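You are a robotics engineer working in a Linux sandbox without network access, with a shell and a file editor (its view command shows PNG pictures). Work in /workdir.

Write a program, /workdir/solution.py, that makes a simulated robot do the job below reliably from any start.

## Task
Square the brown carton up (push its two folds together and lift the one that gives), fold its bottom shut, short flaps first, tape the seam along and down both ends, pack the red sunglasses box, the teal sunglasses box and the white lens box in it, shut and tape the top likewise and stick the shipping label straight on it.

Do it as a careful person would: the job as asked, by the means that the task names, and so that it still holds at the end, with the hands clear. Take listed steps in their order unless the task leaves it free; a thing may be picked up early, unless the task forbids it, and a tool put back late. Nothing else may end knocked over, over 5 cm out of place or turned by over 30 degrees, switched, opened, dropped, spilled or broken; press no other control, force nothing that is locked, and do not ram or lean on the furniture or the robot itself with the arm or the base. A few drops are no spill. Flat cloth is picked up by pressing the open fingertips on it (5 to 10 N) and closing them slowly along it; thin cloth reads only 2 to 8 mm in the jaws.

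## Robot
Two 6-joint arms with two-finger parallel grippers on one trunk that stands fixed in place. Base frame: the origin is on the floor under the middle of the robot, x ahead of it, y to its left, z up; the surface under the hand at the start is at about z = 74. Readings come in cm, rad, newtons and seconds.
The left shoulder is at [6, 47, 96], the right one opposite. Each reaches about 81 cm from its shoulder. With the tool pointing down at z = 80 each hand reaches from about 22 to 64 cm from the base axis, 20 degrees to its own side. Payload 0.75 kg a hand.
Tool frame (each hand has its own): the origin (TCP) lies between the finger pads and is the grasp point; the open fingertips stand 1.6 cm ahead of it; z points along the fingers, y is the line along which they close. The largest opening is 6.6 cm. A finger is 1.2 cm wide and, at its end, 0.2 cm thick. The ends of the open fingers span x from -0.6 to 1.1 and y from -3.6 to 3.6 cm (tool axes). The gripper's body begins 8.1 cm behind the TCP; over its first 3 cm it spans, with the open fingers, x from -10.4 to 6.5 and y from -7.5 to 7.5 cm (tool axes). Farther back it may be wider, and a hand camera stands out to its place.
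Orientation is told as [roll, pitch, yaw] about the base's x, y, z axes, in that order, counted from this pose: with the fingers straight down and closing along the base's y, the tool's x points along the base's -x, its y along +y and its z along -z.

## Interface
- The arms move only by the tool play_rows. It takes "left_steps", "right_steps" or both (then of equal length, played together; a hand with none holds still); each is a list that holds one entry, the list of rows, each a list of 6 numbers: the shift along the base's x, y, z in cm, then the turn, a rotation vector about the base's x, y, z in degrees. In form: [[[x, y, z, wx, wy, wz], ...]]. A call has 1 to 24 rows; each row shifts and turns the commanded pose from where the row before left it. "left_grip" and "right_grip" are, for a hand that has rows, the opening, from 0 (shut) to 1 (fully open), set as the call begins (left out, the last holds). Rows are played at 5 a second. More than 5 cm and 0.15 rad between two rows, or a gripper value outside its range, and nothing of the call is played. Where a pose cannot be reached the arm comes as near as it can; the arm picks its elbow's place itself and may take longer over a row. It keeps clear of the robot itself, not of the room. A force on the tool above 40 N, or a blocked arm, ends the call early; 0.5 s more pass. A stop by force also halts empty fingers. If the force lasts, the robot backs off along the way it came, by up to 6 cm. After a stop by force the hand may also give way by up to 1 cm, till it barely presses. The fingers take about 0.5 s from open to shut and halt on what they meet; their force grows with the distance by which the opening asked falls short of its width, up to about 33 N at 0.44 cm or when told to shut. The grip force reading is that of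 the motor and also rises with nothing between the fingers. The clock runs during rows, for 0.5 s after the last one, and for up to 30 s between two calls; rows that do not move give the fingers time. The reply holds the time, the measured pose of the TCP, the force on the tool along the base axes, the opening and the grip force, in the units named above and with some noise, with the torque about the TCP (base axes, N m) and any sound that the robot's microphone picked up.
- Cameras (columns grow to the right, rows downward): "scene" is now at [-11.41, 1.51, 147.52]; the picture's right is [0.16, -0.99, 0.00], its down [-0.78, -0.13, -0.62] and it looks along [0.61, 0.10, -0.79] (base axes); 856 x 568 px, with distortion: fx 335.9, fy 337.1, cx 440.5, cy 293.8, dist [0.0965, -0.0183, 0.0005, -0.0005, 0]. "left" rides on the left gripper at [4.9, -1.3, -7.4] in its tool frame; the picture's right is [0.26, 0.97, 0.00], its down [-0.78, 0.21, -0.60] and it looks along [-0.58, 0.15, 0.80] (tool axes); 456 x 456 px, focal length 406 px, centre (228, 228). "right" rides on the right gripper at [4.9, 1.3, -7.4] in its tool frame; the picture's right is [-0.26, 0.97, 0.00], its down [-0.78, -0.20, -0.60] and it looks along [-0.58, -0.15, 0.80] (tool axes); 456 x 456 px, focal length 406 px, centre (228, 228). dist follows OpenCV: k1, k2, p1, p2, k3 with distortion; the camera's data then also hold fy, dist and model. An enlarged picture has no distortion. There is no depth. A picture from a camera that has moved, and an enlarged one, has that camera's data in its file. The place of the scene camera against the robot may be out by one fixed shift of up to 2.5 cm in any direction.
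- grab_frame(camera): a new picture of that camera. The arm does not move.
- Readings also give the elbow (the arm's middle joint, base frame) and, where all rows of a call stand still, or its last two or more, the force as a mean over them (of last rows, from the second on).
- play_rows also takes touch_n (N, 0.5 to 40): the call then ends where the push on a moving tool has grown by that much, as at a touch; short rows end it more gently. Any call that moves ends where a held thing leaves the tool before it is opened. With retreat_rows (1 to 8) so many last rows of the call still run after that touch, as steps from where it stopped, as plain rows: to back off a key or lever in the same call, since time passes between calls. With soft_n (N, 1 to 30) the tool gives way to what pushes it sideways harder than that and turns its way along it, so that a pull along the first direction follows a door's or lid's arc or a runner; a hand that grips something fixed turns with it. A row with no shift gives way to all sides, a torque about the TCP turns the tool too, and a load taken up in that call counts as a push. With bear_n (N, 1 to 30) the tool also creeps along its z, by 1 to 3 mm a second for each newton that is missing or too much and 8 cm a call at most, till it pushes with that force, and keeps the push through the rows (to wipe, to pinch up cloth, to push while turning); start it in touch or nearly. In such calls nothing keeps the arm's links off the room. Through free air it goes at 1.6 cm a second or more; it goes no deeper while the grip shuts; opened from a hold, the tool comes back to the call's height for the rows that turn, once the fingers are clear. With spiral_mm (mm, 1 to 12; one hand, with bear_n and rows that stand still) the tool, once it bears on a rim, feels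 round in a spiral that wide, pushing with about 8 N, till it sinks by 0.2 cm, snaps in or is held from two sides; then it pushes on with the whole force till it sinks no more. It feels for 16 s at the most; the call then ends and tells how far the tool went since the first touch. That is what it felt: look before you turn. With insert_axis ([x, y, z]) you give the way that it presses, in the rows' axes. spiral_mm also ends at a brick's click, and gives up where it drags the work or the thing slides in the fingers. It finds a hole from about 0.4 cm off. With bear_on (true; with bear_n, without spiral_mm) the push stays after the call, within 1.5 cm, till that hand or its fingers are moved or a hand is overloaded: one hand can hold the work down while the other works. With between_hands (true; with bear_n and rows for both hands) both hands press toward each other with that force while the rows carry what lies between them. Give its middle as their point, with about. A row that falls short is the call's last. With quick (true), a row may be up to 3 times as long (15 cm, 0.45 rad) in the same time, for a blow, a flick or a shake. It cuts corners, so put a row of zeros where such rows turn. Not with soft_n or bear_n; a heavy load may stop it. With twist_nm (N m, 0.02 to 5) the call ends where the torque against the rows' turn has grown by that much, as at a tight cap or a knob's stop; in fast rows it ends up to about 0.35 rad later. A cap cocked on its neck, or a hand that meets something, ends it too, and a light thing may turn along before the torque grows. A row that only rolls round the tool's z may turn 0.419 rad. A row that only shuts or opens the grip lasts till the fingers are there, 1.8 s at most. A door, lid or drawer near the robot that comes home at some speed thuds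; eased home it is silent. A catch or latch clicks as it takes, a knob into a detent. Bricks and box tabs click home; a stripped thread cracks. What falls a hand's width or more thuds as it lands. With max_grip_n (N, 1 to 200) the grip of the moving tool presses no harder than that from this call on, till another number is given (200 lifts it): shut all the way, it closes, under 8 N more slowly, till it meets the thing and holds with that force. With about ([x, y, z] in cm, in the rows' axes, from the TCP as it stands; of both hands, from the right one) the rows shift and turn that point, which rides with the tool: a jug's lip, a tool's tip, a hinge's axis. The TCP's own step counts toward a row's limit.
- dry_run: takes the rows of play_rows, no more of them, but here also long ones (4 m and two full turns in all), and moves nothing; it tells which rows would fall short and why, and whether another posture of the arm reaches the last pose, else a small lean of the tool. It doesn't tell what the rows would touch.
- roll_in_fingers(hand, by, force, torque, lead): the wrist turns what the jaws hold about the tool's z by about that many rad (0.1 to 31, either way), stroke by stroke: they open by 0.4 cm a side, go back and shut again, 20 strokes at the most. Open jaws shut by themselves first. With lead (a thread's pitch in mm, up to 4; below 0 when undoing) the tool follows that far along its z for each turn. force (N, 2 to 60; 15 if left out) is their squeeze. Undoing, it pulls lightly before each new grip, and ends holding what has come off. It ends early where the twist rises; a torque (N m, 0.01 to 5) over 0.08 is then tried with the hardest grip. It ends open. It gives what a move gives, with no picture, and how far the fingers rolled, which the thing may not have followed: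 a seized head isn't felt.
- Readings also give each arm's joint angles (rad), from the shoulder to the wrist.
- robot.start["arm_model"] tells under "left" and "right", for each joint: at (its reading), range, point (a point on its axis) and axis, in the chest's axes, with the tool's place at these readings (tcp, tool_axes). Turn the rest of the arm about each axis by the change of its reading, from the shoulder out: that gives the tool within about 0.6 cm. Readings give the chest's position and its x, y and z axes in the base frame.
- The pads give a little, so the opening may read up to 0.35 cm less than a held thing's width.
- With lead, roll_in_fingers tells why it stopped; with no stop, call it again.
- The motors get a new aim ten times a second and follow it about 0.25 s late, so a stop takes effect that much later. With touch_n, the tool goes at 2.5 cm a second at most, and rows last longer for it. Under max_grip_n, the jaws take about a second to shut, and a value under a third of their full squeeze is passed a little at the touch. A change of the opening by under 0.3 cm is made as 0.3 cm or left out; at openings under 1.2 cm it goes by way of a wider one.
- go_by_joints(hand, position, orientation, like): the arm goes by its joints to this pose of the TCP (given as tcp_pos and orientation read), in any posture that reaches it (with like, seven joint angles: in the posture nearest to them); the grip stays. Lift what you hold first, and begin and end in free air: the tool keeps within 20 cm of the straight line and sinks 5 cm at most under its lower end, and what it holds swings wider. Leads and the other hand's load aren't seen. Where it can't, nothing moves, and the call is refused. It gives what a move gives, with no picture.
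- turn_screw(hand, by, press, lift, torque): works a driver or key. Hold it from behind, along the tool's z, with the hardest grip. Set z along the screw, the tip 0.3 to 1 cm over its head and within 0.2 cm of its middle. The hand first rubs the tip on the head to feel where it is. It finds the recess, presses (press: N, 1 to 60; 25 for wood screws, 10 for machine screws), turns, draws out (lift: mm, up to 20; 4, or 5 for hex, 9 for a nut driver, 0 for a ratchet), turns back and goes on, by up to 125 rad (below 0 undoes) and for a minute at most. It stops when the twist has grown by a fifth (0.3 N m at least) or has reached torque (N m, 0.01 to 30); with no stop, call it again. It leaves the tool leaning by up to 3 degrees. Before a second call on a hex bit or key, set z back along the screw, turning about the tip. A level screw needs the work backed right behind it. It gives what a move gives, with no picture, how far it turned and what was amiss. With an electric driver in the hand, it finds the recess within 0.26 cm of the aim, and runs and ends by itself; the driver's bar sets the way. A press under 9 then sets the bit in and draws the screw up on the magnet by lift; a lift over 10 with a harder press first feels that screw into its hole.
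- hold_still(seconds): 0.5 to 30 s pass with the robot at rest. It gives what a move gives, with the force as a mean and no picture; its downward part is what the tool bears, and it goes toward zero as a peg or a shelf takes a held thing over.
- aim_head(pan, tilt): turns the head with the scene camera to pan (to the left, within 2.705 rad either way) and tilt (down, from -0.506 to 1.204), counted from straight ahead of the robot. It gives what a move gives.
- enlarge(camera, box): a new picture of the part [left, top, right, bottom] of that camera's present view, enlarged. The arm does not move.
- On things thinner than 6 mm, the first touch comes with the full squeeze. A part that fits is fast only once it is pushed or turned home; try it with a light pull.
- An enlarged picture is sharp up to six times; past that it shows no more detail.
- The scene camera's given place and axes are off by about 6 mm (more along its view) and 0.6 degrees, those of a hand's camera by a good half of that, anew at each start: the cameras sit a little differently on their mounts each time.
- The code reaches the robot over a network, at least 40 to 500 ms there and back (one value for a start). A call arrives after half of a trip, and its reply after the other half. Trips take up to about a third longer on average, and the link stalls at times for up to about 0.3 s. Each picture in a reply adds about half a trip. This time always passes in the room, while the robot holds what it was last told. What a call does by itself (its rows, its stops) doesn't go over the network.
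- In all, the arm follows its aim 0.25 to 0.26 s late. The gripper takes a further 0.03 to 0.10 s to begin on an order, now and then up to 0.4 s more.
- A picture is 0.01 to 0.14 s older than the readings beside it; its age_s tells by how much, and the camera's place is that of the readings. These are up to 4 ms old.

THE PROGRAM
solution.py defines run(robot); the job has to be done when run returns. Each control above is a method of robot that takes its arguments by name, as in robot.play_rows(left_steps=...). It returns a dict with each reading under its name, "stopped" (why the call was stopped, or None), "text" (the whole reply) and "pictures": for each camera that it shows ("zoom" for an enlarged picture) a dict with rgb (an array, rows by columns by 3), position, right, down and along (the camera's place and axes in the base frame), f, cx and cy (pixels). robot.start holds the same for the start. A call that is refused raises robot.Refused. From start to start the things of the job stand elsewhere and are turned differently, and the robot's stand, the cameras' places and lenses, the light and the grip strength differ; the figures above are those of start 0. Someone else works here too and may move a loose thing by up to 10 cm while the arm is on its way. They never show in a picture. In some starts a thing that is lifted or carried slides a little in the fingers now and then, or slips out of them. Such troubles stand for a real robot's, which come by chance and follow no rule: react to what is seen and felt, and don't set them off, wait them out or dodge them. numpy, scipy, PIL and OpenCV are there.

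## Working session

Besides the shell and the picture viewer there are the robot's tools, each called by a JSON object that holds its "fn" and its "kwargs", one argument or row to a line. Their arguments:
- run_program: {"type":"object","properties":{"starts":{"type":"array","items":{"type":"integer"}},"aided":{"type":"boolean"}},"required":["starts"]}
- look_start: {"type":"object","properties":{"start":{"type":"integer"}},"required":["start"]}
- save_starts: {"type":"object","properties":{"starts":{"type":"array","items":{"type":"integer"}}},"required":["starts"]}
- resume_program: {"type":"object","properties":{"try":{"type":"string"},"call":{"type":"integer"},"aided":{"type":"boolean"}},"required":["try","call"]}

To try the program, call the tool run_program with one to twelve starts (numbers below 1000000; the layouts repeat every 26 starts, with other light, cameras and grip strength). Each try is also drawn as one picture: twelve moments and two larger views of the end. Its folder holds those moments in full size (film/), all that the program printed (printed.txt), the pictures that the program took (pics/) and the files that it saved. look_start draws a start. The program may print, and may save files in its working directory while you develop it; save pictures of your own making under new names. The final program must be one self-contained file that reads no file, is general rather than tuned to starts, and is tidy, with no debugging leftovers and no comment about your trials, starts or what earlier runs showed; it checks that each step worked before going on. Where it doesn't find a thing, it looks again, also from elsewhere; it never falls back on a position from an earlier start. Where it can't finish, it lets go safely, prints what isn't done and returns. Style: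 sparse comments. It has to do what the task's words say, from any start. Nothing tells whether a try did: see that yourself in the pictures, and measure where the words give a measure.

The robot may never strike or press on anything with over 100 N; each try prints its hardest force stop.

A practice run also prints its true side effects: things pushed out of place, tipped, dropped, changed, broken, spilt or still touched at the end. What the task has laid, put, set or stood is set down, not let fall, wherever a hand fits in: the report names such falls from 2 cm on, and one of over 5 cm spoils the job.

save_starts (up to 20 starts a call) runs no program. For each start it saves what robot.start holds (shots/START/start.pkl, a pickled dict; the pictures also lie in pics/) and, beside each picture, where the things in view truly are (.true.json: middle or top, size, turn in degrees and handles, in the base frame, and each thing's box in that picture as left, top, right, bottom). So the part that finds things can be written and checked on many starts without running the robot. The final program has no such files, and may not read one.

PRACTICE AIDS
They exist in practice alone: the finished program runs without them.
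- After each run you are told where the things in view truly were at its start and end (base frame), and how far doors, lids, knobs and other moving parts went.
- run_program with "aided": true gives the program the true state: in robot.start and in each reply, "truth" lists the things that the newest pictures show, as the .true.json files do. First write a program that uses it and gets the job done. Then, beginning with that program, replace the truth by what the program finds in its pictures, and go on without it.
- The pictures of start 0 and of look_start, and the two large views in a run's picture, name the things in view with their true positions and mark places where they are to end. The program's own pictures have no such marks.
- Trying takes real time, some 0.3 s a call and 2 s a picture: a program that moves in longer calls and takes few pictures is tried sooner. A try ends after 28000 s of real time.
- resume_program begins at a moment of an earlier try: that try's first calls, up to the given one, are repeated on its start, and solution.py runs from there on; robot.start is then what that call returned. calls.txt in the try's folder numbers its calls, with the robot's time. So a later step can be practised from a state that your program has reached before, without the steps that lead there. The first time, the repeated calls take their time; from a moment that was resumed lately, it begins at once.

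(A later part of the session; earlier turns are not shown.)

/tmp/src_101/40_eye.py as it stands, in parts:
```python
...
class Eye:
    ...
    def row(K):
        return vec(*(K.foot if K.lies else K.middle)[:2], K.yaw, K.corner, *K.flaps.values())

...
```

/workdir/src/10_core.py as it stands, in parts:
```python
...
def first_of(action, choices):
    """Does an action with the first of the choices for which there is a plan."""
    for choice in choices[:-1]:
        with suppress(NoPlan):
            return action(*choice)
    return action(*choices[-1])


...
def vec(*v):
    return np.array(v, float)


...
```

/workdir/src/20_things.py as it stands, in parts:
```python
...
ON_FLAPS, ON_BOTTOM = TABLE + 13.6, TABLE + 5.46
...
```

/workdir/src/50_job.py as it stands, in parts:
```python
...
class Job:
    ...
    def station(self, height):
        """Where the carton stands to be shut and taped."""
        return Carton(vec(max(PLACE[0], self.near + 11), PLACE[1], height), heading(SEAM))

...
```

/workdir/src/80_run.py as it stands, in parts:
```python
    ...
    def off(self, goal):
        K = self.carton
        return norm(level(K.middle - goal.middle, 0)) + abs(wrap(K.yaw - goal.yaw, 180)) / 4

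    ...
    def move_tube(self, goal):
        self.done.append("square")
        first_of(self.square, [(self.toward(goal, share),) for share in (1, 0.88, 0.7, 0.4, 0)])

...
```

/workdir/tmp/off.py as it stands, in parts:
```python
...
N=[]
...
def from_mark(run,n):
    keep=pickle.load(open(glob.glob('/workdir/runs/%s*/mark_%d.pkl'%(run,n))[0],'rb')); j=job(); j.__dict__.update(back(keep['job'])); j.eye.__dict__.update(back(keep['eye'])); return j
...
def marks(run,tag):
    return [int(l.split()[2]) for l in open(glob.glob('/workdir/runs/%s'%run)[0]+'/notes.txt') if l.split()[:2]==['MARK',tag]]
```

```bash
cd /workdir && sed -n 1,330p src/50_job.py
```

```text
# ---------------------------------------------------------------- the job

REST = {"left": (vec(27, 52, 108), DOWN), "right": (vec(27, -52, 108), DOWN)}


def slope(R, way):
    """How far the shut fingers' face toward way overhangs (above 0) or slopes back, for each cm of height."""
    edges = np.array([(x, y, -1) for x in (0.16, -0.4) for y in (-0.45, 0.45)]) @ R.T
    return (edges @ way / np.maximum(edges[:, 2], 0.05)).max()


def leading(R, way):
    """The height of the shut fingertips' foremost corner over their lowest."""
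    corners = np.array(list(product((-0.55, 0.55), (-0.125, 0.125), [0]))) @ R.T
    return corners[np.argmax(corners @ way), 2] - corners[:, 2].min()


def arc(pose_at, start, end, step=12.0):
    return [pose_at(t) for t in np.linspace(start, end, int(abs(end - start) / step) + 2)[1:]]


class Job:
    def __init__(self, robot):
        self.rig = Rig(robot)
        self.eye = Eye(self.rig)
        self.near, self.edge = 17.0, 40.0
        self.carton, self.label, self.gun_place, self.taped = None, None, None, 0
        self.items, self.parked, self.lowered, self.packed, self.source = {}, set(), set(), set(), {}
        self.done, self.undone, self.cramped, self.seen, self.bare = [], [], False, [], np.zeros(2)

    # ------------------------------------------------------------ moving about

    def around(self, *without):
        """All that the arms have to keep clear of: the stand, the leaflet, the wall with its shelf, and the things."""
        found = [*STAND, block((self.near + 58.5, self.edge - 60, TABLE + 8), turn(EY, 20), (21, 66, 34))]
        found += [block((self.near + x + 20, 0, z), np.eye(3), (40, 300, h)) for x, z, h in ((62, 100, 120), (39, 150, 34))]
        for name, item in self.items.items():
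            if name not in without:
                found += item.blocks()
        return found + ([] if "carton" in without or self.carton is None else self.carton.blocks())

    def plan(self, side, options, blocks, gap=0.0, others=None):
        best = choose(side, options, blocks, gap, others)
        if best is None or best[0] < 0:
            raise NoPlan("the %s arm finds no way to work there" % side)
        note("plan", side, round(best[0], 2), best[-1] if isinstance(best[-1], tuple) else "")
        return best[1] if len(best) == 2 else best[1:]

    def station(self, height):
        """Where the carton stands to be shut and taped."""
        return Carton(vec(max(PLACE[0], self.near + 11), PLACE[1], height), heading(SEAM))

    @property
    def packing_place(self):
        x = max(33, self.near + 11)
        return Carton(vec(x, 47 - np.sqrt(55.5 ** 2 - (x - 6) ** 2), ON_BOTTOM), heading(-60))

    def enter(self, side, path, gap=None):
        self.rig.travel(side, path, self.around(), gap)

    def approach(self, paths, gap):
        """Brings the hands to the start of their paths, and makes sure that the carton is still where it was."""
        for side, path in paths.items():
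            self.enter(side, path, gap)
        if self.eye.carton_moved(self.carton):
            raise Trouble("the carton has been moved")

    def expect(self, kind, angle):
        self.carton.flaps.update({flap: max(t, angle) for flap, t in self.carton.flaps.items() if flap[0] == kind})

    def pinch(self, poses):
        """Shuts the fingers on flaps while the hands go to these poses."""
        rig = self.rig
        rig.move(poses, speed=4, gaps=dict.fromkeys(poses, 0), max_grip_n=200)
        rig.move(poses)
        note("pinch", [rig.gap(side) for side in poses])
        self.eye.show("pinched")
        if min(rig.gap(side) for side in poses) < 0.1:
            raise Trouble("the fingers have missed a flap")

    def rest(self, *sides):
        for side in sides or SIDES:
            self.enter(side, [REST[side]])

    def peek(self, side, target, toward=EZ, far=32):
        """The view of a hand's camera onto a point, from about this direction."""
        k = 1 if side == "left" else -1
        lens, sight = vec(4.9, -1.3 * k, -7.4), tool(vec(-0.58, 0.15 * k, 0.8), EY)
        options = []
        for (yaw, tilt), roll in product([(0, 0), *product(range(0, 360, 60), (0.2, 0.5))], range(0, 360, 45)):
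            R = tool(-toward - tilt * heading(yaw), heading(roll))
            options.append((3 * tilt, [(target - far * R[:, 2] - R @ sight.T @ lens, R @ sight.T)]))
        self.enter(side, self.plan(side, options, self.around(), OPEN), OPEN)
        return self.eye.hand(side)

    def views(self, side, last):
        """The scene camera's view, and then others from a hand: where things were last seen, and over its half of the table."""
        yield self.eye.scene()
        for p in [*last] + [vec(self.near + x, self.edge - y, TABLE) for x, y in product((14, 34), (14, 36) if side == "left" else (92, 70))]:
            with suppress(NoWay):
                yield self.peek(side, p, far=40)

    def find(self, side, what, finder, last=()):
        for view in self.views(side, last):
            found = finder(view)
            if found:
                return found
        raise Trouble("%s isn't to be seen" % what)

    def find_gun(self):
        self.items["gun"] = self.find("right", "the tape gun", lambda view: self.eye.gun(view, self.carton))

    def find_label(self):
        self.label = self.find("left", "the label", self.eye.label_on_feeder)
        self.items["feeder"] = Item(self.label.at(1.4, 0, 0), self.label.yaw, FEEDER)

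    def find_boxes(self, names=tuple(BOXES)):
        K, missing = self.carton, set(names)
        avoid = [self.items[name].block(1.5) for name in ("gun", "feeder")] + [block(K.middle, K.axes, (24, 17, 11))] * (not K.lies)

        def finder(view):
            found = self.eye.boxes(view, sorted(missing), avoid, K)
            self.items.update(found)
            missing.difference_update(found)
            return not missing

        self.find("left", "a box", finder, (self.items[name].centre for name in BOXES if name in missing and name in self.items))

    # ------------------------------------------------------------ the boxes

    def reach_down(self, side, pose, height):
        """Lowers the open hand onto a thing; if it meets something on the way it goes back up."""
        rig = self.rig
        rig.move({side: shifted(pose, height * EZ)}, speed=6)
        rig.settle(side, pose[0] + height * EZ)
        rig.touch(side, (pose[0][2] + 0.5 - rig.pose(side)[0][2]) * EZ, 9)
        note("reach", rig.pose(side)[0] - pose[0])
        return rig.pose(side)[0][2] < pose[0][2] + 1.1

    def take(self, name, side, grasp):
        """Takes a box and lifts it. If a finger lands on its top, the hand tries a little to either side."""
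        rig, item = self.rig, self.items[name]
        self.enter(side, [item.held(grasp, lift) for lift in (7, 0)], OPEN)
        for dodge in (0, 0.6, -0.6, 1.2, -1.2):
            pose = shifted(item.held(grasp), dodge * level(item.held(grasp)[1][:, 1], 0))
            down = self.reach_down(side, pose, 4.5 if dodge else 5.5)
            if dodge == 0 and self.eye.box_moved(name, item):
                break
            if down:
                rig.grip(side, 0, max_grip_n=10)
                rig.grip(side, 0)
                note("gap", name, rig.gap(side))
                if 3.3 < rig.gap(side) < item.size[1] + 1.4:
                    rig.load[side], self.source[side] = self.items.pop(name).balls(grasp), pose
                    rig.nudge(side, 8 * EZ, speed=10)
                    return
                rig.grip(side, OPEN)
                break
            rig.nudge(side, 3 * EZ, speed=6)
        rig.nudge(side, 8 * EZ, speed=6)
        raise Trouble("the %s box isn't where it was" % name)

    def set_down(self, side, pose):
        """Lowers what the hand holds until it is borne, and lets go."""
        rig = self.rig
        rig.move({side: shifted(pose, 1.8 * EZ)}, speed=5)
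        rig.touch(side, (pose[0][2] - 1.5 - rig.pose(side)[0][2]) * EZ)
        note("set down", rig.pose(side)[0] - pose[0])
        rig.grip(side, OPEN)
        rig.load[side] = np.zeros((0, 4))

    def handy(self, name, item, room=1.2):
        """Whether the left hand could take a box from there with the carton standing ready for it."""
        blocks = self.around(name, "carton") + self.packing_place.blocks()
        return any(merit("left", [item.held(grasp, 7), item.held(grasp)], blocks, OPEN, floor=room) > room
                   for grasp in (tip(-0.2 * EZ, leaning(flip, lean)) for flip in (0, 180) for lean in ((40, 30) if name == "white" else (0,))))

    def spare_places(self, name, zones, reach):
        """Free places on the table for a box, the best first."""
        item, found = self.items[name], []
        others = [b for n, i in self.items.items() if n != name for b in i.blocks()] + self.carton.blocks()
        for x, y, yaw in product(np.arange(self.near + 2, 60, 1.5), np.arange(self.edge - 2.5, -6, -1.5), range(0, 180, 15)):
            spot = Item((x, y), yaw, item.size)
            rim, far = spot.outline(), norm(spot.centre[:2] - SHOULDER["left"][:2])
            if far < reach and rim[:, 0].min() > max(self.near, 22) and rim[:, 1].max() < self.edge and all(distance(rim, b).min() > 0 for b in zones):
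                room = min(distance(rim, b).min() for b in others)
                found += [(max(0, far - 50) / 6 - min(room, 3.5) - rim[:, 1].min() / 8 + rim[:, 0].max() / 30, spot)] * int(room > 1.6)
        return sorted(found, key=lambda s: s[0])

    def park(self, name, zones):
        """Moves a box out of the zones, to where the left hand can take it from above; failing that, nearer to that hand."""
        item, blocks, rig = self.items[name], self.around(name), self.rig
        holds = []
        for side, (cost, grasp) in product(SIDES, item.grasps(skew=True)):
            m = merit(side, [item.held(grasp, 7), item.held(grasp)], blocks, OPEN, floor=0)
            holds += [(cost - min(m, 1.2) + 0.5 * (side == "right"), side, grasp)] * int(m > 0)
        holds.sort(key=lambda h: h[0])
        best, far = None, norm(item.centre[:2] - SHOULDER["left"][:2])
        for final in (True, False) if holds else ():
            for cost, spot in self.spare_places(name, zones * final, 57 if final else min(66, far - 5))[::3]:
                if best is not None and cost + holds[0][0] > best[0] or final and not self.handy(name, spot):
                    continue
                for (more, side, grasp), half in product(holds[:10] + holds[10::6], (0, 180)):
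                    goal = Item(spot.centre, spot.yaw + half, item.size)
                    total = cost + more + abs(wrap(goal.yaw - item.yaw)) / 300
                    if (best is None or total < best[0]) and merit(side, [goal.held(grasp, 7), goal.held(grasp)], blocks, OPEN, floor=0.5) > 0.5:
                        best = total, side, grasp, goal
            if best:
                break
        else:
            raise NoPlan("no room for the %s box" % name)
        _, side, grasp, goal = best
        note("park", name, side, grasp[1][:, 2] @ item.axes.T @ item.axes, goal.centre, goal.yaw)
        self.take(name, side, grasp)
        self.enter(side, [goal.held(grasp, 7), goal.held(grasp)])
        self.set_down(side, goal.held(grasp))
        rig.nudge(side, 8 * EZ)
        self.items[name] = goal
        self.parked |= {name} if final else set()
        self.rest(side)

    def pack(self, name, lane):
        """Lays a long box beside a long wall (lane 1 or -1) at the left end, or the short one (lane 0) at the right end.

        The hand only fits the middle of the carton, so the long boxes go in tilted."""
        K, rig, item = self.carton, self.rig, self.items[name]
        a = K.a * (1 if K.a[1] < 0 else -1)
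        way, side = (-a, lane * np.cross(EZ, a)) if lane else (a, np.cross(EZ, a))
        tilt, half = 21 * abs(lane), item.size / 2
        floor = level(K.middle, TABLE + 2 * K.BOARD + half[2] * cos(tilt) + half[1] * sin(tilt)) + 10.9 * sin(tilt) * side
        far, low = K.LONG - half[0], 1.5 if lane else 5.5
        stations = [(2 if lane else 0, 20.5), (far - 2, low), (far + 0.5, low), (far + 0.5, 0)]
        inner = K.blocks() + [block(level(K.middle - 4 * a, TABLE), K.axes, (16, 17, 10))] * (lane == 0)
        options = []
        for (cost, grasp), flip in product(item.grasps(), (0, 180)):
            A = turn(np.cross(side, EZ), tilt) @ turn(EZ, azimuth(a) + flip)
            inside = [(floor + d * way + z * EZ + A @ grasp[0], A @ grasp[1]) for d, z in stations]
            room = min(clearance(arm_balls("left", *pose, OPEN), inner) for pose in between([shifted(pose, -0.5 * way) for pose in inside]))
            if room > -0.8 and merit("left", [item.held(grasp, 7), item.held(grasp)], self.around(name), OPEN, floor=0.3) > 0.3:
                options.append((cost / 2 - 3 * min(room, 0.8), inside, grasp, (round(room, 1), grasp[1][:, 2].round(2), flip)))
        path, grasp, _ = self.plan("left", options, self.around(name, "carton"), OPEN)
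        self.take(name, "left", grasp)
        self.enter("left", path)
        self.lowered.add(name)
        rig.move({"left": path[1]}, speed=6)
        rig.settle("left", path[1][0])
        rig.nudge("left", 2.5 * way, speed=3)
        self.eye.show("inside")
        for dodge in (0, 1.2, -2.4):
            if dodge:
                rig.nudge("left", 2 * EZ + dodge * side)
            down = path[3][0][2] - 1.5 - rig.pose("left")[0][2]
            rig.touch("left", down * EZ + 0.8 * way)
            note("set down", (rig.pose("left")[0] - path[3][0]) @ np.c_[way, side, EZ])
            if rig.pose("left")[0][2] < path[3][0][2] + 1.3:
                break
        rig.grip("left", OPEN)
        rig.load["left"] = np.zeros((0, 4))
        rig.move({"left": [shifted(rig.aim["left"], 6 * EZ), shifted(path[0], 1 * EZ)]}, speed=8)

    # ------------------------------------------------------------ the flat carton

    def flat_spot(self):
        """The nearest place for the flat carton from which it can be opened and taken up."""
        K, fixed, spots = self.carton, self.around("carton", *BOXES), []
        hands = np.array([(x, y, 1) for x in (-31, -27, -23, 23, 26, 28) for y in (-5.5, -2.5, 0.5)])
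        for dx, dy, twist in product(range(-8, 17, 2), range(-4, 17, 2), range(-10, 36, 5)):
            way = [Item(K.middle + t * vec(dx, dy, 0), K.yaw + t * twist, FLAT) for t in (0.5, 1)]
            goal, moved = way[1], np.hypot(dx, dy) + abs(twist) / 4
            room, elbowroom = (min(distance(points, b).min() for b in fixed) for points in (np.vstack([w.outline() for w in way]), goal.centre + hands @ goal.axes.T))
            lacks = vec(np.interp(goal.yaw, [-105, -65], [49.5, 40]) - goal.centre[0], norm(level(goal.at(-20.5, -2.5, 0) - SHOULDER["left"], 0)) - 69,
                        1 - elbowroom, (abs(goal.yaw + 82) - 25) / 4)
            cost = np.maximum(lacks, 0).sum() * 3
            if moved:
                cost += 1.5 + moved / 8 + np.clip(lacks + 2, 0, 2).sum() / 2 + 3 * max(0, 2 - room) + 6 * (room < 0.5)
            spots.append((cost, moved > 0, goal))
        return min(spots, key=lambda s: s[0])[1:]

    def work_zones(self):
        W, P = self.station(TABLE), self.packing_place
        return [block(W.middle + EY, W.axes, (31, 27, 20)), block(level(P.middle, TABLE), P.axes, (28.5, 21.5, 20))]

    def make_room(self, goal):
        K = self.carton
        zones = [goal.block(2), block(goal.at(-27, -2.5, 0), goal.axes, (14, 15, 20)), *self.work_zones()]
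        if norm(level(goal.centre - K.middle, 0)) > 1:
            zones.append(Item((K.middle + goal.centre) / 2, (K.yaw + goal.yaw) / 2, FLAT).block(2))
        for name in sorted(BOXES, key=lambda n: -self.items[n].centre[1]):
            item = self.items[name]
            hinders = min(distance(item.outline(), b).min() for b in zones) < -0.7
            if hinders or name not in self.parked and not self.handy(name, item, 0.6):
                try:
                    self.park(name, zones)
                    return True
                except NoPlan:
                    if hinders:
                        raise

    def shift_flat(self, goal):
        """Drags the flat carton along the table under the open fingertips of both hands."""
        K, rig = self.carton, self.rig
        flat, Q = Item(K.middle, K.yaw, FLAT), turn(EZ, goal.yaw - K.yaw)

        def options(side):
            for y, yaw, lean, roll in product((0, -8), range(-60, 61, 30), (0, 15, 30, 45), (0, 180)):
                R = leaning(azimuth(K.middle - SHOULDER[side]) + yaw, lean, roll)
                start, end = (place.at(-16.5 if side == "left" else 10, y, 0.4) for place in (flat, goal))
                yield lean / 50 + abs(yaw) / 300 - y / 16, [tip(start + 7 * EZ, R), tip(start, R), tip(end, Q @ R), tip(end + 7 * EZ, Q @ R)], (y, yaw, lean, roll)

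        plan = self.pair(options, self.around("carton"), 6.0)
        paths = {s: plan[s][0] for s in SIDES}
        self.approach(paths, 6.0)
        rig.move({s: shifted(paths[s][1], 1.5 * EZ) for s in SIDES}, speed=8)
        for s in SIDES:
            rig.touch(s, -4 * EZ)
        lag = {s: rig.pose(s)[0] - paths[s][1][0] - 1.4 * EZ for s in SIDES}
        rig.move({s: shifted(paths[s][2], lag[s]) for s in SIDES}, speed=5, turning=12)
        rig.move({s: shifted(rig.aim[s], level(paths[s][2][0] + lag[s] - rig.pose(s)[0], 0)) for s in SIDES}, speed=3)
        rig.move({s: shifted(rig.aim[s], 7 * EZ) for s in SIDES})

    def open_up(self):
        """Pushes the folds together and lifts the right one. The height of that push has to be right within millimetres."""
        K, rig = self.carton, self.rig
        a, foot = K.a, K.foot + 2.5 * K.up
        stop, start, crease = foot - 13.2 * a, foot + 31.4 * a, foot + 12 * a + 0.4 * EZ
        upright = Carton.lying(K.foot - a, K.yaw, 84).blocks()
        options = []
        for yaw, lean, roll in product(range(-60, 61, 20), (18, 25, 32, 39, 46), range(0, 360, 15)):
```

```bash
cd /workdir && sed -n 330,660p src/50_job.py; cat tmp/s4.py
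```

```text
        for yaw, lean, roll in product(range(-60, 61, 20), (18, 25, 32, 39, 46), range(0, 360, 15)):
            R = leaning(K.yaw + yaw, lean, roll)
            cost = 6 * max(0, abs(slope(R, a) + 0.15) - 0.08) + 8 * max(0, leading(R, a) - 0.22) + abs(yaw) / 200
            for more in (0, 10, 20):
                late = tip(stop, turn(K.up, -more) @ R)
                if cost < 2.5 and clearance(arm_balls("left", *late), upright) > -0.3:
                    options.append((cost + more / 60, [tip(stop + 8 * EZ, R), tip(stop, R), late], (yaw, lean, roll, round(slope(R, a), 2), round(leading(R, a), 2))))
                    break
        left, _ = self.plan("left", options, self.around("carton"))

        def lifting(t):
            R = leaning(K.yaw + 180, np.interp(t, [15, 50, 80], [23, 45, 52]))
            return tip(crease + np.interp(t, [10, 45], [14.3, 15.3]) * (cos(t) * a + sin(t) * EZ), R)

        R = lifting(0)[1]
        self.approach({"right": [tip(start + 9 * EZ, R), tip(start, R), lifting(50), lifting(85)], "left": left}, 0)
        rig.move({"left": shifted(left[1], 2 * EZ), "right": tip(start + 2.5 * EZ, R)}, speed=8)
        ground = [rig.touch(side, -5 * EZ) for side in SIDES]
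        if any(p is None or abs(p[2] - TABLE) > 1.6 for p in ground):
            raise Trouble("no table beside the carton")
        self.eye.calibrate(*SIDES)
        if K.corner > 24:
            return rig.nudge("right", 6 * a + 10 * EZ, speed=8)
        floor, lift, heights = rig.tip("right")[2], 0.1, [0.33, 0.43, 0.25, 0.38]

        def lag():
            return (rig.pose("right")[0] - rig.aim["right"][0]) @ a

        def span():
            return norm(rig.tip("right") - rig.tip("left"))

        def gaping():
            return self.eye.carton(Carton.lying(K.foot, K.yaw, 25)).corner > 20

        for _ in range(14):
            ready = tip(level(start, floor + lift), R)
            rig.move({"right": [tip(level(start, floor - 0.8), R), ready]}, speed=2)
            rig.nudge("right", -6.3 * a, speed=3)
            for _ in range(2):
                if K.corner <= 7 and lag() < 1.0 and rig.tip("right")[2] < floor + 0.5:
                    rig.nudge("right", -a, speed=3)
            pushed, above, blocked = rig.aim["right"], rig.tip("right")[2] - floor, lag() > 1.0
            note("push", round(above, 2), round(lag(), 2))
            if K.corner > 7 or blocked and -0.12 < above - heights[0] < 0.17:
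                flat = span()
                rig.move({"right": [shifted(pushed, 4 * EZ), lifting(25), lifting(35)]}, speed=3)
                note("lift", round(lag(), 2), round(flat, 1), round(span() - flat, 2), rig.force("right"))
                if span() < flat - 0.7 and lag() > 0.25 or (K.corner > 7 or span() < flat - 0.7) and gaping():
                    break
                rig.move({"right": [shifted(lifting(25), 3 * a), shifted(ready, 3 * EZ)]}, speed=5)
                heights.append(heights.pop(0))
            elif not blocked:
                rig.move({"right": [shifted(pushed, 2 * EZ), shifted(ready, 2 * EZ)]}, speed=5)
            lift += np.clip(heights[0] - above, -0.6, 0.35)
            rig.move({"right": ready}, speed=3)
        else:
            return rig.move({side: shifted(rig.aim[side], 8 * EZ) for side in SIDES})
        crease = crease + ((rig.tip("left") - crease) @ a + 24.2) * a
        late = shifted(left[2], rig.aim["left"][0] - left[1][0] + 0.4 * a)
        rig.move({"right": lifting(48)}, speed=5)
        rig.move({"right": lifting(60), "left": late}, speed=5)
        rig.move({"right": arc(lifting, 60, 86)}, speed=5)
        self.eye.show("opened")
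        rig.wait(10)
        rig.move({"right": arc(lifting, 86, 24)}, speed=8)
        rig.move({"right": [shifted(lifting(14), 5 * a + EZ), shifted(lifting(14), 6 * a + 10 * EZ)]}, speed=8)
        self.carton = Carton.lying(K.foot, K.yaw, 24)
        self.done.append("open")

    def stand_up(self, goals):
        """Takes the lying carton by its upper flap and stands it on end at one of the goals. A thin tube is first raised against the left fingers."""
        K, rig = self.carton, self.rig
        a, n, out, thin = K.a, K.up, 5.8, K.corner < 65
        foot = K.foot + thin * min(0.0, (rig.tip("left") - K.foot) @ a + 12.5) * a
        high = TABLE + (30.5 if thin else 26.5)
        crowded = [2 * any(distance(item.outline(), b).min() < 1 for item in self.items.values() for b in goal.blocks()) for goal in goals]
        options = []
        for goal, dip, aside, k, along in product(goals, range(12, 70, 8), range(-15, 61, 15), (1, -1), (-5,) if thin else (0, 4, 8)):
            flat = tool(turn(EZ, aside) @ -n, k * EZ)

            def held(t, dip, rise=0.0):
                crease = Carton.lying(foot, K.yaw, t).on_flap("long", 1, 0, 0, along) + (rise - 0.2) * EZ
                return crease + out * (cos(dip) * n + sin(dip) * EZ), turn(a, -dip) @ flat

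            grip, R = K.on_flap("long", 1, 0, out, along) - 0.2 * EZ, turn(a, -dip) @ flat
            grip[2] = max(grip[2], TABLE + 1.2 - 1.6 * R[2, 2] + 3.6 * abs(R[2, 1]) + 0.55 * abs(R[2, 0]))
            stood = goal.on_flap("long", 1, 0, out, along), goal.axes @ K.axes.T @ flat
            raising = [held(36, (dip + 16) / 2), held(50, 16), held(65, 12, 0.5), held(84, 12, 1)] if thin else [held(K.corner, dip)]
            lifted = shifted(raising[-1], 5 * EZ + 8 * thin * a)
            drift = 0.3 * (stood[0] - lifted[0])
            swung = level(lifted[0] + drift - thin * (drift @ a) * a, high), turn(a, -50) @ flat
            path = [(grip + 4.6 * n + 7 * EZ, R), (grip + 4.6 * n, R), (grip, R), held(K.corner, dip), *raising,
                    lifted, swung, (level(stood[0], high), stood[1]), shifted(stood, 2.5 * EZ), stood]
            body = clearance(arm_balls("right", *path[1], OPEN)[6:], K.blocks())
            cost = dip / 16 + abs(aside) / 120 + along / 15 + goals.index(goal) / 4 + 2 * max(0, 0.6 - body) + crowded[goals.index(goal)]
            options.append((cost, path, goal, (dip, aside, k, along, round(body, 1), goal.middle, goal.yaw)))
        path, goal, _ = self.plan("right", options, self.around("carton"), OPEN)
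        self.approach({"right": path}, OPEN)
        rig.move({"right": path[1]}, speed=7)
        rig.settle("right", path[1][0])
        lag = rig.aim["right"][0] - path[1][0]
        rig.move({"right": shifted(path[2], lag)}, speed=5)
        self.eye.show("before pinch")
        self.pinch({"right": shifted(path[3], lag)})
        if thin:
            rig.move({"right": path[4:-5]}, speed=6)
            rig.wait(3)
            self.eye.show("raised")
            rig.move({"left": [shifted(rig.aim["left"], 1.5 * EZ - a), shifted(rig.aim["left"], 10 * EZ - 8 * a)], "right": path[-5]})
            self.rest("left")
        rig.move({"right": path[-5:-2]}, speed=10, turning=25)
        self.eye.show("hanging")
        rig.move({"right": path[-2]}, speed=6)
        rig.touch("right", -4.5 * EZ)
        self.eye.show("standing")
        rig.grip("right", 3.0)
        rig.move({"right": backed(rig.aim["right"], 7)})
        self.carton = goal

    # ------------------------------------------------------------ the flaps

    def ends(self, kind, K=None):
        """Which of two opposite flaps falls to which hand."""
        K = K or self.carton
        k = max((-1, 1), key=lambda k: K.hinge(kind, k)[0][1] - 0.3 * K.hinge(kind, k)[0][0])
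        return {"left": (kind, k), "right": (kind, -k)}

    def pair(self, options, blocks, gap):
        """Paths for both hands that keep clear of each other; options gives those of one hand."""
        plans = []
        for first, second in (SIDES, SIDES[::-1]):
            one = choose(first, options(first), blocks, gap)
            two = choose(second, options(second), blocks, gap, [arm_balls(first, *pose, gap) for pose in one[1]])
            plans.append((min(one[0], two[0]), {first: one[1:], second: two[1:]}))
            if plans[-1][0] > 0.8:
                break
        room, plan = max(plans, key=lambda p: p[0])
        note("pair", round(room, 2), [plan[s][-1] for s in SIDES])
        if room < -0.3:
            raise NoPlan("the arms find no way to work together there")
        return plan

    def square(self, goal):
        """Takes the open tube by its short flaps, bends its corners past square if it is still thin, and sets it down square."""
        K, rig, flaps = self.carton, self.rig, self.ends("short")
        yaw, over, error = K.yaw + wrap(goal.yaw - K.yaw, 180), K.corner < 72, np.clip(K.corner - 90, -12, 12)
        error *= not over and abs(error) > 4

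        def stage(t, corner, lift):
            middle = level(K.middle + t * (goal.middle - K.middle), K.middle[2] + lift)
            return Carton(middle, heading(K.yaw + t * (yaw - K.yaw)), EZ, corner)

        high = 5 if norm(level(goal.middle - K.middle, 0)) + abs(yaw - K.yaw) / 5 > 3 or over else 1.5
        stages = [stage(0, K.corner, 0), stage(0, K.corner, high)]
        if over:
            stages += [stage(0, c, high) for c in np.linspace(K.corner, 134, 6)[1:]] + [stage(0.2, 110, high)]
        stages += [stage(t, 90 - error, high) for t in (0.5, 1)] + [stage(1, 90 - error, 0)]

        def options(side):
            for lean, aside, q in product((0, 8, 16), range(-40, 41, 10), (1, -1)):
                path = []
                for C in stages:
                    _, u, half = C.hinge(*flaps[side])
                    R = tool(sin(lean) * u - cos(lean) * EZ + np.tan(np.radians(aside)) * unit(half), q * (cos(lean) * u + sin(lean) * EZ))
                    path.append((C.on_flap(*flaps[side], -lean, 6.9) + 0.18 * u, R))
                astride = tip(K.on_flap(*flaps[side], K.flaps[flaps[side]], 5.3) + 0.4 * K.hinge(*flaps[side])[1], path[0][1])
                yield lean / 16 + abs(aside) / 60, [shifted(astride, 6 * EZ), astride] + path + [backed(path[-1], 5.5)], (lean, aside, q)

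        plan = self.pair(options, self.around("carton"), 4.0)
        paths = {s: plan[s][0] for s in SIDES}
        self.approach(paths, 5.0)
        rig.move({s: paths[s][1] for s in SIDES}, speed=5)
        for s in SIDES:
            rig.settle(s, paths[s][1][0])
        self.pinch({s: shifted(paths[s][2], rig.aim[s][0] - paths[s][1][0]) for s in SIDES})
        if over:
            rig.move({s: paths[s][3:9] for s in SIDES}, speed=8, turning=25)
            rig.wait(10)
            self.eye.show("over")
        rig.move({s: paths[s][9 if over else 3:-2] for s in SIDES}, speed=8, turning=25)
        self.eye.show("carried")
        rig.move({s: paths[s][-2] for s in SIDES}, speed=4)
        self.eye.show("down")
        rig.move({s: rig.aim[s] for s in SIDES}, gaps=dict.fromkeys(SIDES, 4.5))
        rig.move({s: paths[s][-1] for s in SIDES})
        self.carton = stage(1, 90, 0)

    def fold(self):
        """Folds the short flaps against each other with the outer fingers' pads, so that the carton stays put."""
        K, rig, flaps, end, gap = self.carton, self.rig, self.ends("short"), 80, 5.0
        blocks = self.around("carton") + [K.flap(*f, t) for f, t in K.flaps.items() if f[0] == "long"]

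        def options(side):
            flap = flaps[side]
            _, u, half = K.hinge(*flap)
            for lean, aside, q in product((10, 20, 30), range(-50, 51, 10), (1, -1)):
                R = tool(-EZ + np.tan(np.radians(lean)) * u + np.tan(np.radians(aside)) * unit(half), q * u)

                def pose(t, gap=gap, back=0.0, R=R, q=q):
                    return tip(K.on_flap(*flap, t, 6.3) - back * u + gap / 2 * q * R[:, 1], R)

                ready = pose(K.flaps[flap], OPEN, 2.2)
                yield abs(aside) / 100 + abs(lean - 20) / 30, [shifted(ready, 5.5 * EZ), ready, pose(45), pose(end)], pose, (lean, aside, q)

        plan = self.pair(options, blocks, gap)
        pose, start = {s: plan[s][1] for s in SIDES}, {s: K.flaps[flaps[s]] for s in SIDES}
        self.approach({s: plan[s][0] for s in SIDES}, OPEN)
        rig.move({s: plan[s][0][1] for s in SIDES}, speed=6)
        rig.move({s: shifted(pose[s](start[s], back=0.3), 0.4 * EZ) for s in SIDES}, speed=3, gaps=dict.fromkeys(SIDES, gap))
        rig.move({s: [pose[s](t) for t in np.linspace(start[s], end, 10)[1:]] for s in SIDES}, speed=3)
        rig.wait(5)
        rig.move({s: [pose[s](60), pose[s](35, back=1), shifted(pose[s](10, back=1), 4 * EZ)] for s in SIDES}, speed=6)
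        self.expect("short", 48)

    def tuck(self, end):
        """Bends both short flaps far into the carton, so that they stay nearly shut."""
        K, rig, flaps = self.carton, self.rig, self.ends("short")
        blocks = self.around("carton") + [K.flap(*f, t) for f, t in K.flaps.items() if f[0] == "long"]

        def options(side):
            flap = flaps[side]
            _, u, half = K.hinge(*flap)
            for lean, aside, roll in product((10, 17, 24), range(-20, 21, 10), range(0, 360, 15)):
                R = tool(-EZ + np.tan(np.radians(lean)) * u + np.tan(np.radians(aside)) * unit(half), half) @ turn(EZ, roll)
                for along in (-2, 0, 2):
                    path = [tip(K.on_flap(*flap, t, 5.6, along), R) for t in (K.flaps[flap], 75, 95, 115, end)]
                    yield abs(aside) / 60 + abs(lean - 17) / 30 + abs(along) / 5, [shifted(path[0], 4 * EZ - u)] + path, (lean, aside, roll, along)

        plan = self.pair(options, blocks, 0.0)
        paths = {s: plan[s][0] for s in SIDES}
        self.approach(paths, 0)
        rig.move({s: paths[s][1:] for s in SIDES}, speed=4)
        self.eye.show("tucked")
        for s in SIDES:
            rig.settle(s, paths[s][-1][0])
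        rig.wait(12)
        self.eye.show("held")
        rig.move({s: paths[s][-2::-1] + [backed(paths[s][0], 4)] for s in SIDES}, speed=7)
        self.expect("short", 76)
        self.done.append("tuck")

    def pinches(self, side, m):
        """Ways to pinch a long flap near the end that falls to this hand, and to bend it in and back."""
        K = self.carton
        k, u = self.ends("short")[side][1], K.hinge("long", m)[1]
        blocks = [K.flap("long", -m, K.flaps["long", -m]), block(K.middle, K.axes, (24, 17, 9))]
        for aside, along, q in product(range(20, 71, 10), (7, 9), (1, -1)):
            path, room = [], 1.5
            for t in np.maximum((0, 14, 28, 40, 56, 72, 56, 40), K.flaps["long", m]):
                normal = cos(t) * u - sin(t) * EZ
                z = -cos(aside) * (sin(t) * u + cos(t) * EZ) - sin(aside) * k * K.a
                path.append((K.on_flap("long", m, t, 6.6, k * (along + sin(aside))) + 0.18 * normal, tool(z, q * normal)))
                room = min(room, clearance(arm_balls(side, *path[-1], 1.0), blocks))
            if room > 0:
                yield abs(aside - 45) / 50 - room, [backed(path[0], 7)] + path + [backed(path[-1], 7)], (aside, along, q, round(room, 1))

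    def wedges(self, m):
        """Ways to put the open fingers between the short flaps, clear of the long flap that is to be bent."""
        K = self.carton
        for (lean, across), aside in product(((15, 1.8), (22, 2.5), (30, 3.6)), (-10, 0, 10)):
            R = tool(sin(lean) * m * K.b - cos(lean) * EZ + sin(aside) * K.a, K.a)
            down = tip(K.top + across * m * K.b - 3.3 * EZ, R if R[:, 0] @ K.b * m < 0 else R @ turn(EZ, 180))
            yield abs(aside) / 15 + abs(lean - 24) / 20, [shifted(down, 14 * EZ - 2 * m * K.b), shifted(down, 8 * EZ - 0.3 * m * K.b), down]

    def bend_long(self, which, wedged):
        """Bends one of the long flaps in. The first would jam on the short flaps if the other hand did not wedge them down."""
        rig, fixed, plans = self.rig, self.around("carton"), []
        for (side, other), m in product((SIDES, SIDES[::-1]), which):
            room, wedge, away = 2.0, None, [arm_balls(other, *REST[other])]
            if wedged:
                room, wedge = choose(other, self.wedges(m), fixed, OPEN)
                away = [np.vstack([arm_balls(other, *pose, OPEN) for pose in wedge])] * 5 + away
            pinch = choose(side, self.pinches(side, m), fixed, 3.0, away)
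            if pinch:
                note(side, m, round(room, 2), round(pinch[0], 2), pinch[2])
                plans.append((min(room, pinch[0]) + min(pinch[2][3], 1), side, other, m, wedge, pinch[1]))
        if not plans or max(p[0] for p in plans) < 0:
            raise NoWay("no hand can take a long flap")
        _, side, other, m, wedge, pinch = max(plans, key=lambda p: p[0])
        self.enter(other, wedge or [REST[other]], OPEN)
        self.approach({side: pinch}, 5.0)
        rig.move({side: pinch[1]}, speed=5)
        rig.settle(side, pinch[1][0])
        self.pinch({side: rig.aim[side]})
        if wedged:
            rig.move({other: wedge[1:]}, speed=5)
            rig.settle(other, wedge[2][0])
        rig.move({side: [shifted(pose, -0.4 * EZ) for pose in pinch[2:5]]}, speed=4, turning=15)
        self.eye.show("started")
        if wedged:
            rig.move({other: wedge[1::-1]}, speed=8)
            self.rest(other)
        rig.move({side: [shifted(pose, -0.4 * EZ) for pose in pinch[5:7]]}, speed=4, turning=15)
        rig.wait(10)
        self.eye.show("held")
        rig.move({side: pinch[7:9]}, speed=5, turning=20)
        rig.grip(side, 2.5)
        rig.move({side: pinch[9]})
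        self.carton.flaps["long", m] = 39.0
        self.expect("short", 85)

    def press_long(self):
        """Presses both long flaps shut for a while, after which one hand can hold them."""
        K, rig, flaps = self.carton, self.rig, self.ends("long")
        near = -np.sign(K.a[0]) * K.a * np.clip(K.hinge(*flaps["left"])[0][0] - 43, 0, 4)

        def options(side):
            flap = flaps[side]
            _, u, half = K.hinge(*flap)
            for lean, aside, roll in product((10, 20, 30, 40), range(-40, 41, 20), range(0, 360, 30)):
                R = tool(-EZ + np.tan(np.radians(lean)) * u + np.tan(np.radians(aside)) * unit(half), half) @ turn(EZ, roll)
                path = [tip(K.on_flap(*flap, t, 6.2) + near, R) for t in (min(30, K.flaps[flap]), 55, 72, 90)]
                yield abs(aside) / 80 + abs(lean - 30) / 30, [shifted(path[0], 6 * EZ - u)] + path, (lean, aside, roll)

        plan = self.pair(options, self.around("carton"), 0.0)
        paths = {s: plan[s][0] for s in SIDES}
        self.approach(paths, 0)
        rig.move({s: paths[s][1:-1] + [shifted(paths[s][-1], -1.5 * EZ)] for s in SIDES}, speed=4)
        self.eye.show("pressed")
        rig.wait(12)
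        rig.move({s: paths[s][-2::-1] for s in SIDES}, speed=7)
        K.flaps.update({flap: 53.0 for flap in flaps.values()})
        self.done.append("press")
exec(open('/workdir/tmp/off.py').read())
near=float(sys.argv[1])
for yaw in (-105,-95,-80,-65):
  for y in (-24,-16,-8):
    out=[]
    for x in (40,43,46,49,53):
        j=job(near,40); K=j.carton=Carton.lying(vec(x,y+8.5,0),yaw,2); K.middle[:2]=(x,y)
        a=h=0
        j.carton=Carton.lying(K.foot,yaw,float(sys.argv[2]))
        b=room(j.stand_up,[Carton(vec(max(38,near+13),yy,ON_FLAPS),heading(w),corner=45) for yy,w in ((-5, -62), (-7, -50), (-2, -76), (-5, -76))]); d=N[-1][-1][:3] if b>-9 else ''
        out.append('%4.1f %-13s'%(b,d))
    print(yaw,y,' | '.join(out),flush=True)
```

```bash
cd /workdir && cat > tmp/s7.py <<'EOF'
exec(open('/workdir/tmp/off.py').read())
def fix(j):
    k=Job(j.rig.robot)
    for a,v in k.__dict__.items():
        j.__dict__.setdefault(a,v)
    return j
j=fix(from_mark('101_start5',245)); print(j.near,j.edge, Eye.row(j.carton))
N.clear()
try: j.move_tube(j.station(ON_FLAPS))
except Planned: print('planned')
except Trouble as t: print('T',t)
print(N)
j=fix(from_mark('101_start8',marks('101_start8','turn_over')[1])); N.clear()
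K=j.carton
try: first_of(j.tip_over, [(vec(max(40, j.near + 11) + x, y, 0), yaw) for x, y, yaw in ((0, -15, -45), (0, -15, -54), (-2, -16, K.yaw))])
except Planned: print('planned')
except Trouble as t: print('T',t)
print(N)
EOF
python3 tmp/s7.py; (timeout 500 python3 tmp/s4.py 30 28 > /tmp/s4a.txt &) ; timeout 500 python3 tmp/s4.py 20 28; sleep 5; cat /tmp/s4a.txt
```

```text
30.0 45.5 [ 43.3  -2.5 -76.2  39.2  -2.2   0.2   0.7  -6.3]
planned
[('pair', -0.57, [(16, 0, 1), (0, 20, 1)]), ('pair', 1.3, [(16, 0, -1), (0, 20, 1)])]
planned
[('pair', 0.95, [(-30, 60, -1), (-60, 30, 1)])]
-105 -24 -9.0               |  0.8 (60, 30, -1)  |  0.2 (28, 45, -1)  |  1.8 (28, 30, -1)  |  1.4 (12, 60, -1) 
-105 -16 -9.0               |  0.8 (60, 30, -1)  |  0.2 (28, 45, -1)  |  1.8 (28, 30, -1)  |  1.2 (12, 60, -1) 
-105 -8 -9.0               |  1.3 (68, 30, -1)  |  0.2 (28, 45, -1)  |  1.8 (28, 30, -1)  |  0.8 (20, 45, -1) 
-95 -24 -9.0               |  0.0 (68, 60, -1)  |  1.6 (36, 60, -1)  |  1.8 (28, 60, -1)  |  1.8 (20, 60, -1) 
-95 -16 -9.0               |  0.6 (60, 30, -1)  |  1.6 (36, 60, -1)  |  1.8 (28, 60, -1)  |  1.8 (20, 60, -1) 
-95 -8 -9.0               |  0.7 (60, 30, -1)  |  1.5 (36, 60, -1)  |  1.6 (28, 60, -1)  |  1.8 (20, 60, -1) 
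-80 -24  0.0 (68, 30, -1)  |  1.4 (28, 60, -1)  |  1.8 (28, 60, -1)  |  1.8 (20, 60, -1)  |  1.8 (20, 60, -1) 
-80 -16 -9.0               |  1.4 (28, 60, -1)  |  1.8 (28, 60, -1)  |  1.8 (20, 60, -1)  |  1.8 (20, 60, -1) 
-80 -8 -9.0               |  1.4 (28, 60, -1)  |  1.8 (28, 60, -1)  |  1.8 (20, 60, -1)  |  1.8 (20, 60, -1) 
-65 -24  0.7 (28, 60, -1)  |  1.6 (20, 60, -1)  |  1.8 (20, 60, -1)  |  1.8 (20, 60, -1)  |  2.0 (12, 45, -1) 
-65 -16  1.8 (28, 60, -1)  |  1.6 (20, 60, -1)  |  1.8 (20, 60, -1)  |  2.0 (12, 45, -1)  |  2.0 (12, 45, -1) 
-65 -8  1.8 (28, 60, -1)  |  1.6 (20, 60, -1)  |  1.8 (20, 60, -1)  |  2.0 (12, 45, -1)  |  2.0 (12, 45, 1)  
-105 -24 -9.0               | -9.0               |  0.7 (36, 60, -1)  |  1.2 (36, 60, -1)  |  1.5 (12, 60, -1) 
-105 -16 -9.0               | -9.0               |  0.7 (36, 60, -1)  |  1.1 (36, 60, -1)  |  1.3 (12, 60, -1) 
-105 -8 -9.0               | -9.0               |  0.2 (28, 45, -1)  |  0.7 (28, 45, -1)  |  0.7 (12, 60, -1) 
-95 -24 -9.0               |  0.0 (68, 60, -1)  |  1.6 (36, 60, -1)  |  2.0 (28, 60, -1)  |  2.0 (20, 60, -1) 
-95 -16 -9.0               |  0.0 (68, 60, -1)  |  1.6 (36, 60, -1)  |  2.0 (28, 60, -1)  |  2.0 (20, 60, -1) 
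-95 -8 -9.0               |  0.0 (68, 60, -1)  |  1.6 (36, 60, -1)  |  1.6 (28, 60, -1)  |  1.5 (12, 60, -1) 
-80 -24 -9.0               |  1.4 (28, 60, -1)  |  2.0 (28, 60, -1)  |  2.0 (20, 60, -1)  |  2.0 (20, 60, -1) 
-80 -16 -9.0               |  1.4 (28, 60, -1)  |  2.0 (28, 60, -1)  |  2.0 (20, 60, -1)  |  2.0 (20, 60, -1) 
-80 -8 -9.0               |  1.4 (28, 60, -1)  |  2.0 (28, 60, -1)  |  2.0 (20, 60, -1)  |  2.0 (20, 60, -1) 
-65 -24  0.7 (28, 60, -1)  |  1.6 (20, 60, -1)  |  2.0 (20, 60, -1)  |  2.0 (20, 60, -1)  |  2.0 (20, 60, -1) 
-65 -16  1.6 (28, 60, -1)  |  1.6 (20, 60, -1)  |  2.0 (20, 60, -1)  |  2.0 (20, 60, -1)  |  2.0 (20, 60, -1) 
-65 -8  1.6 (28, 60, -1)  |  1.6 (20, 60, -1)  |  2.0 (20, 60, -1)  |  2.0 (20, 60, -1)  |  2.0 (20, 60, -1) 
```

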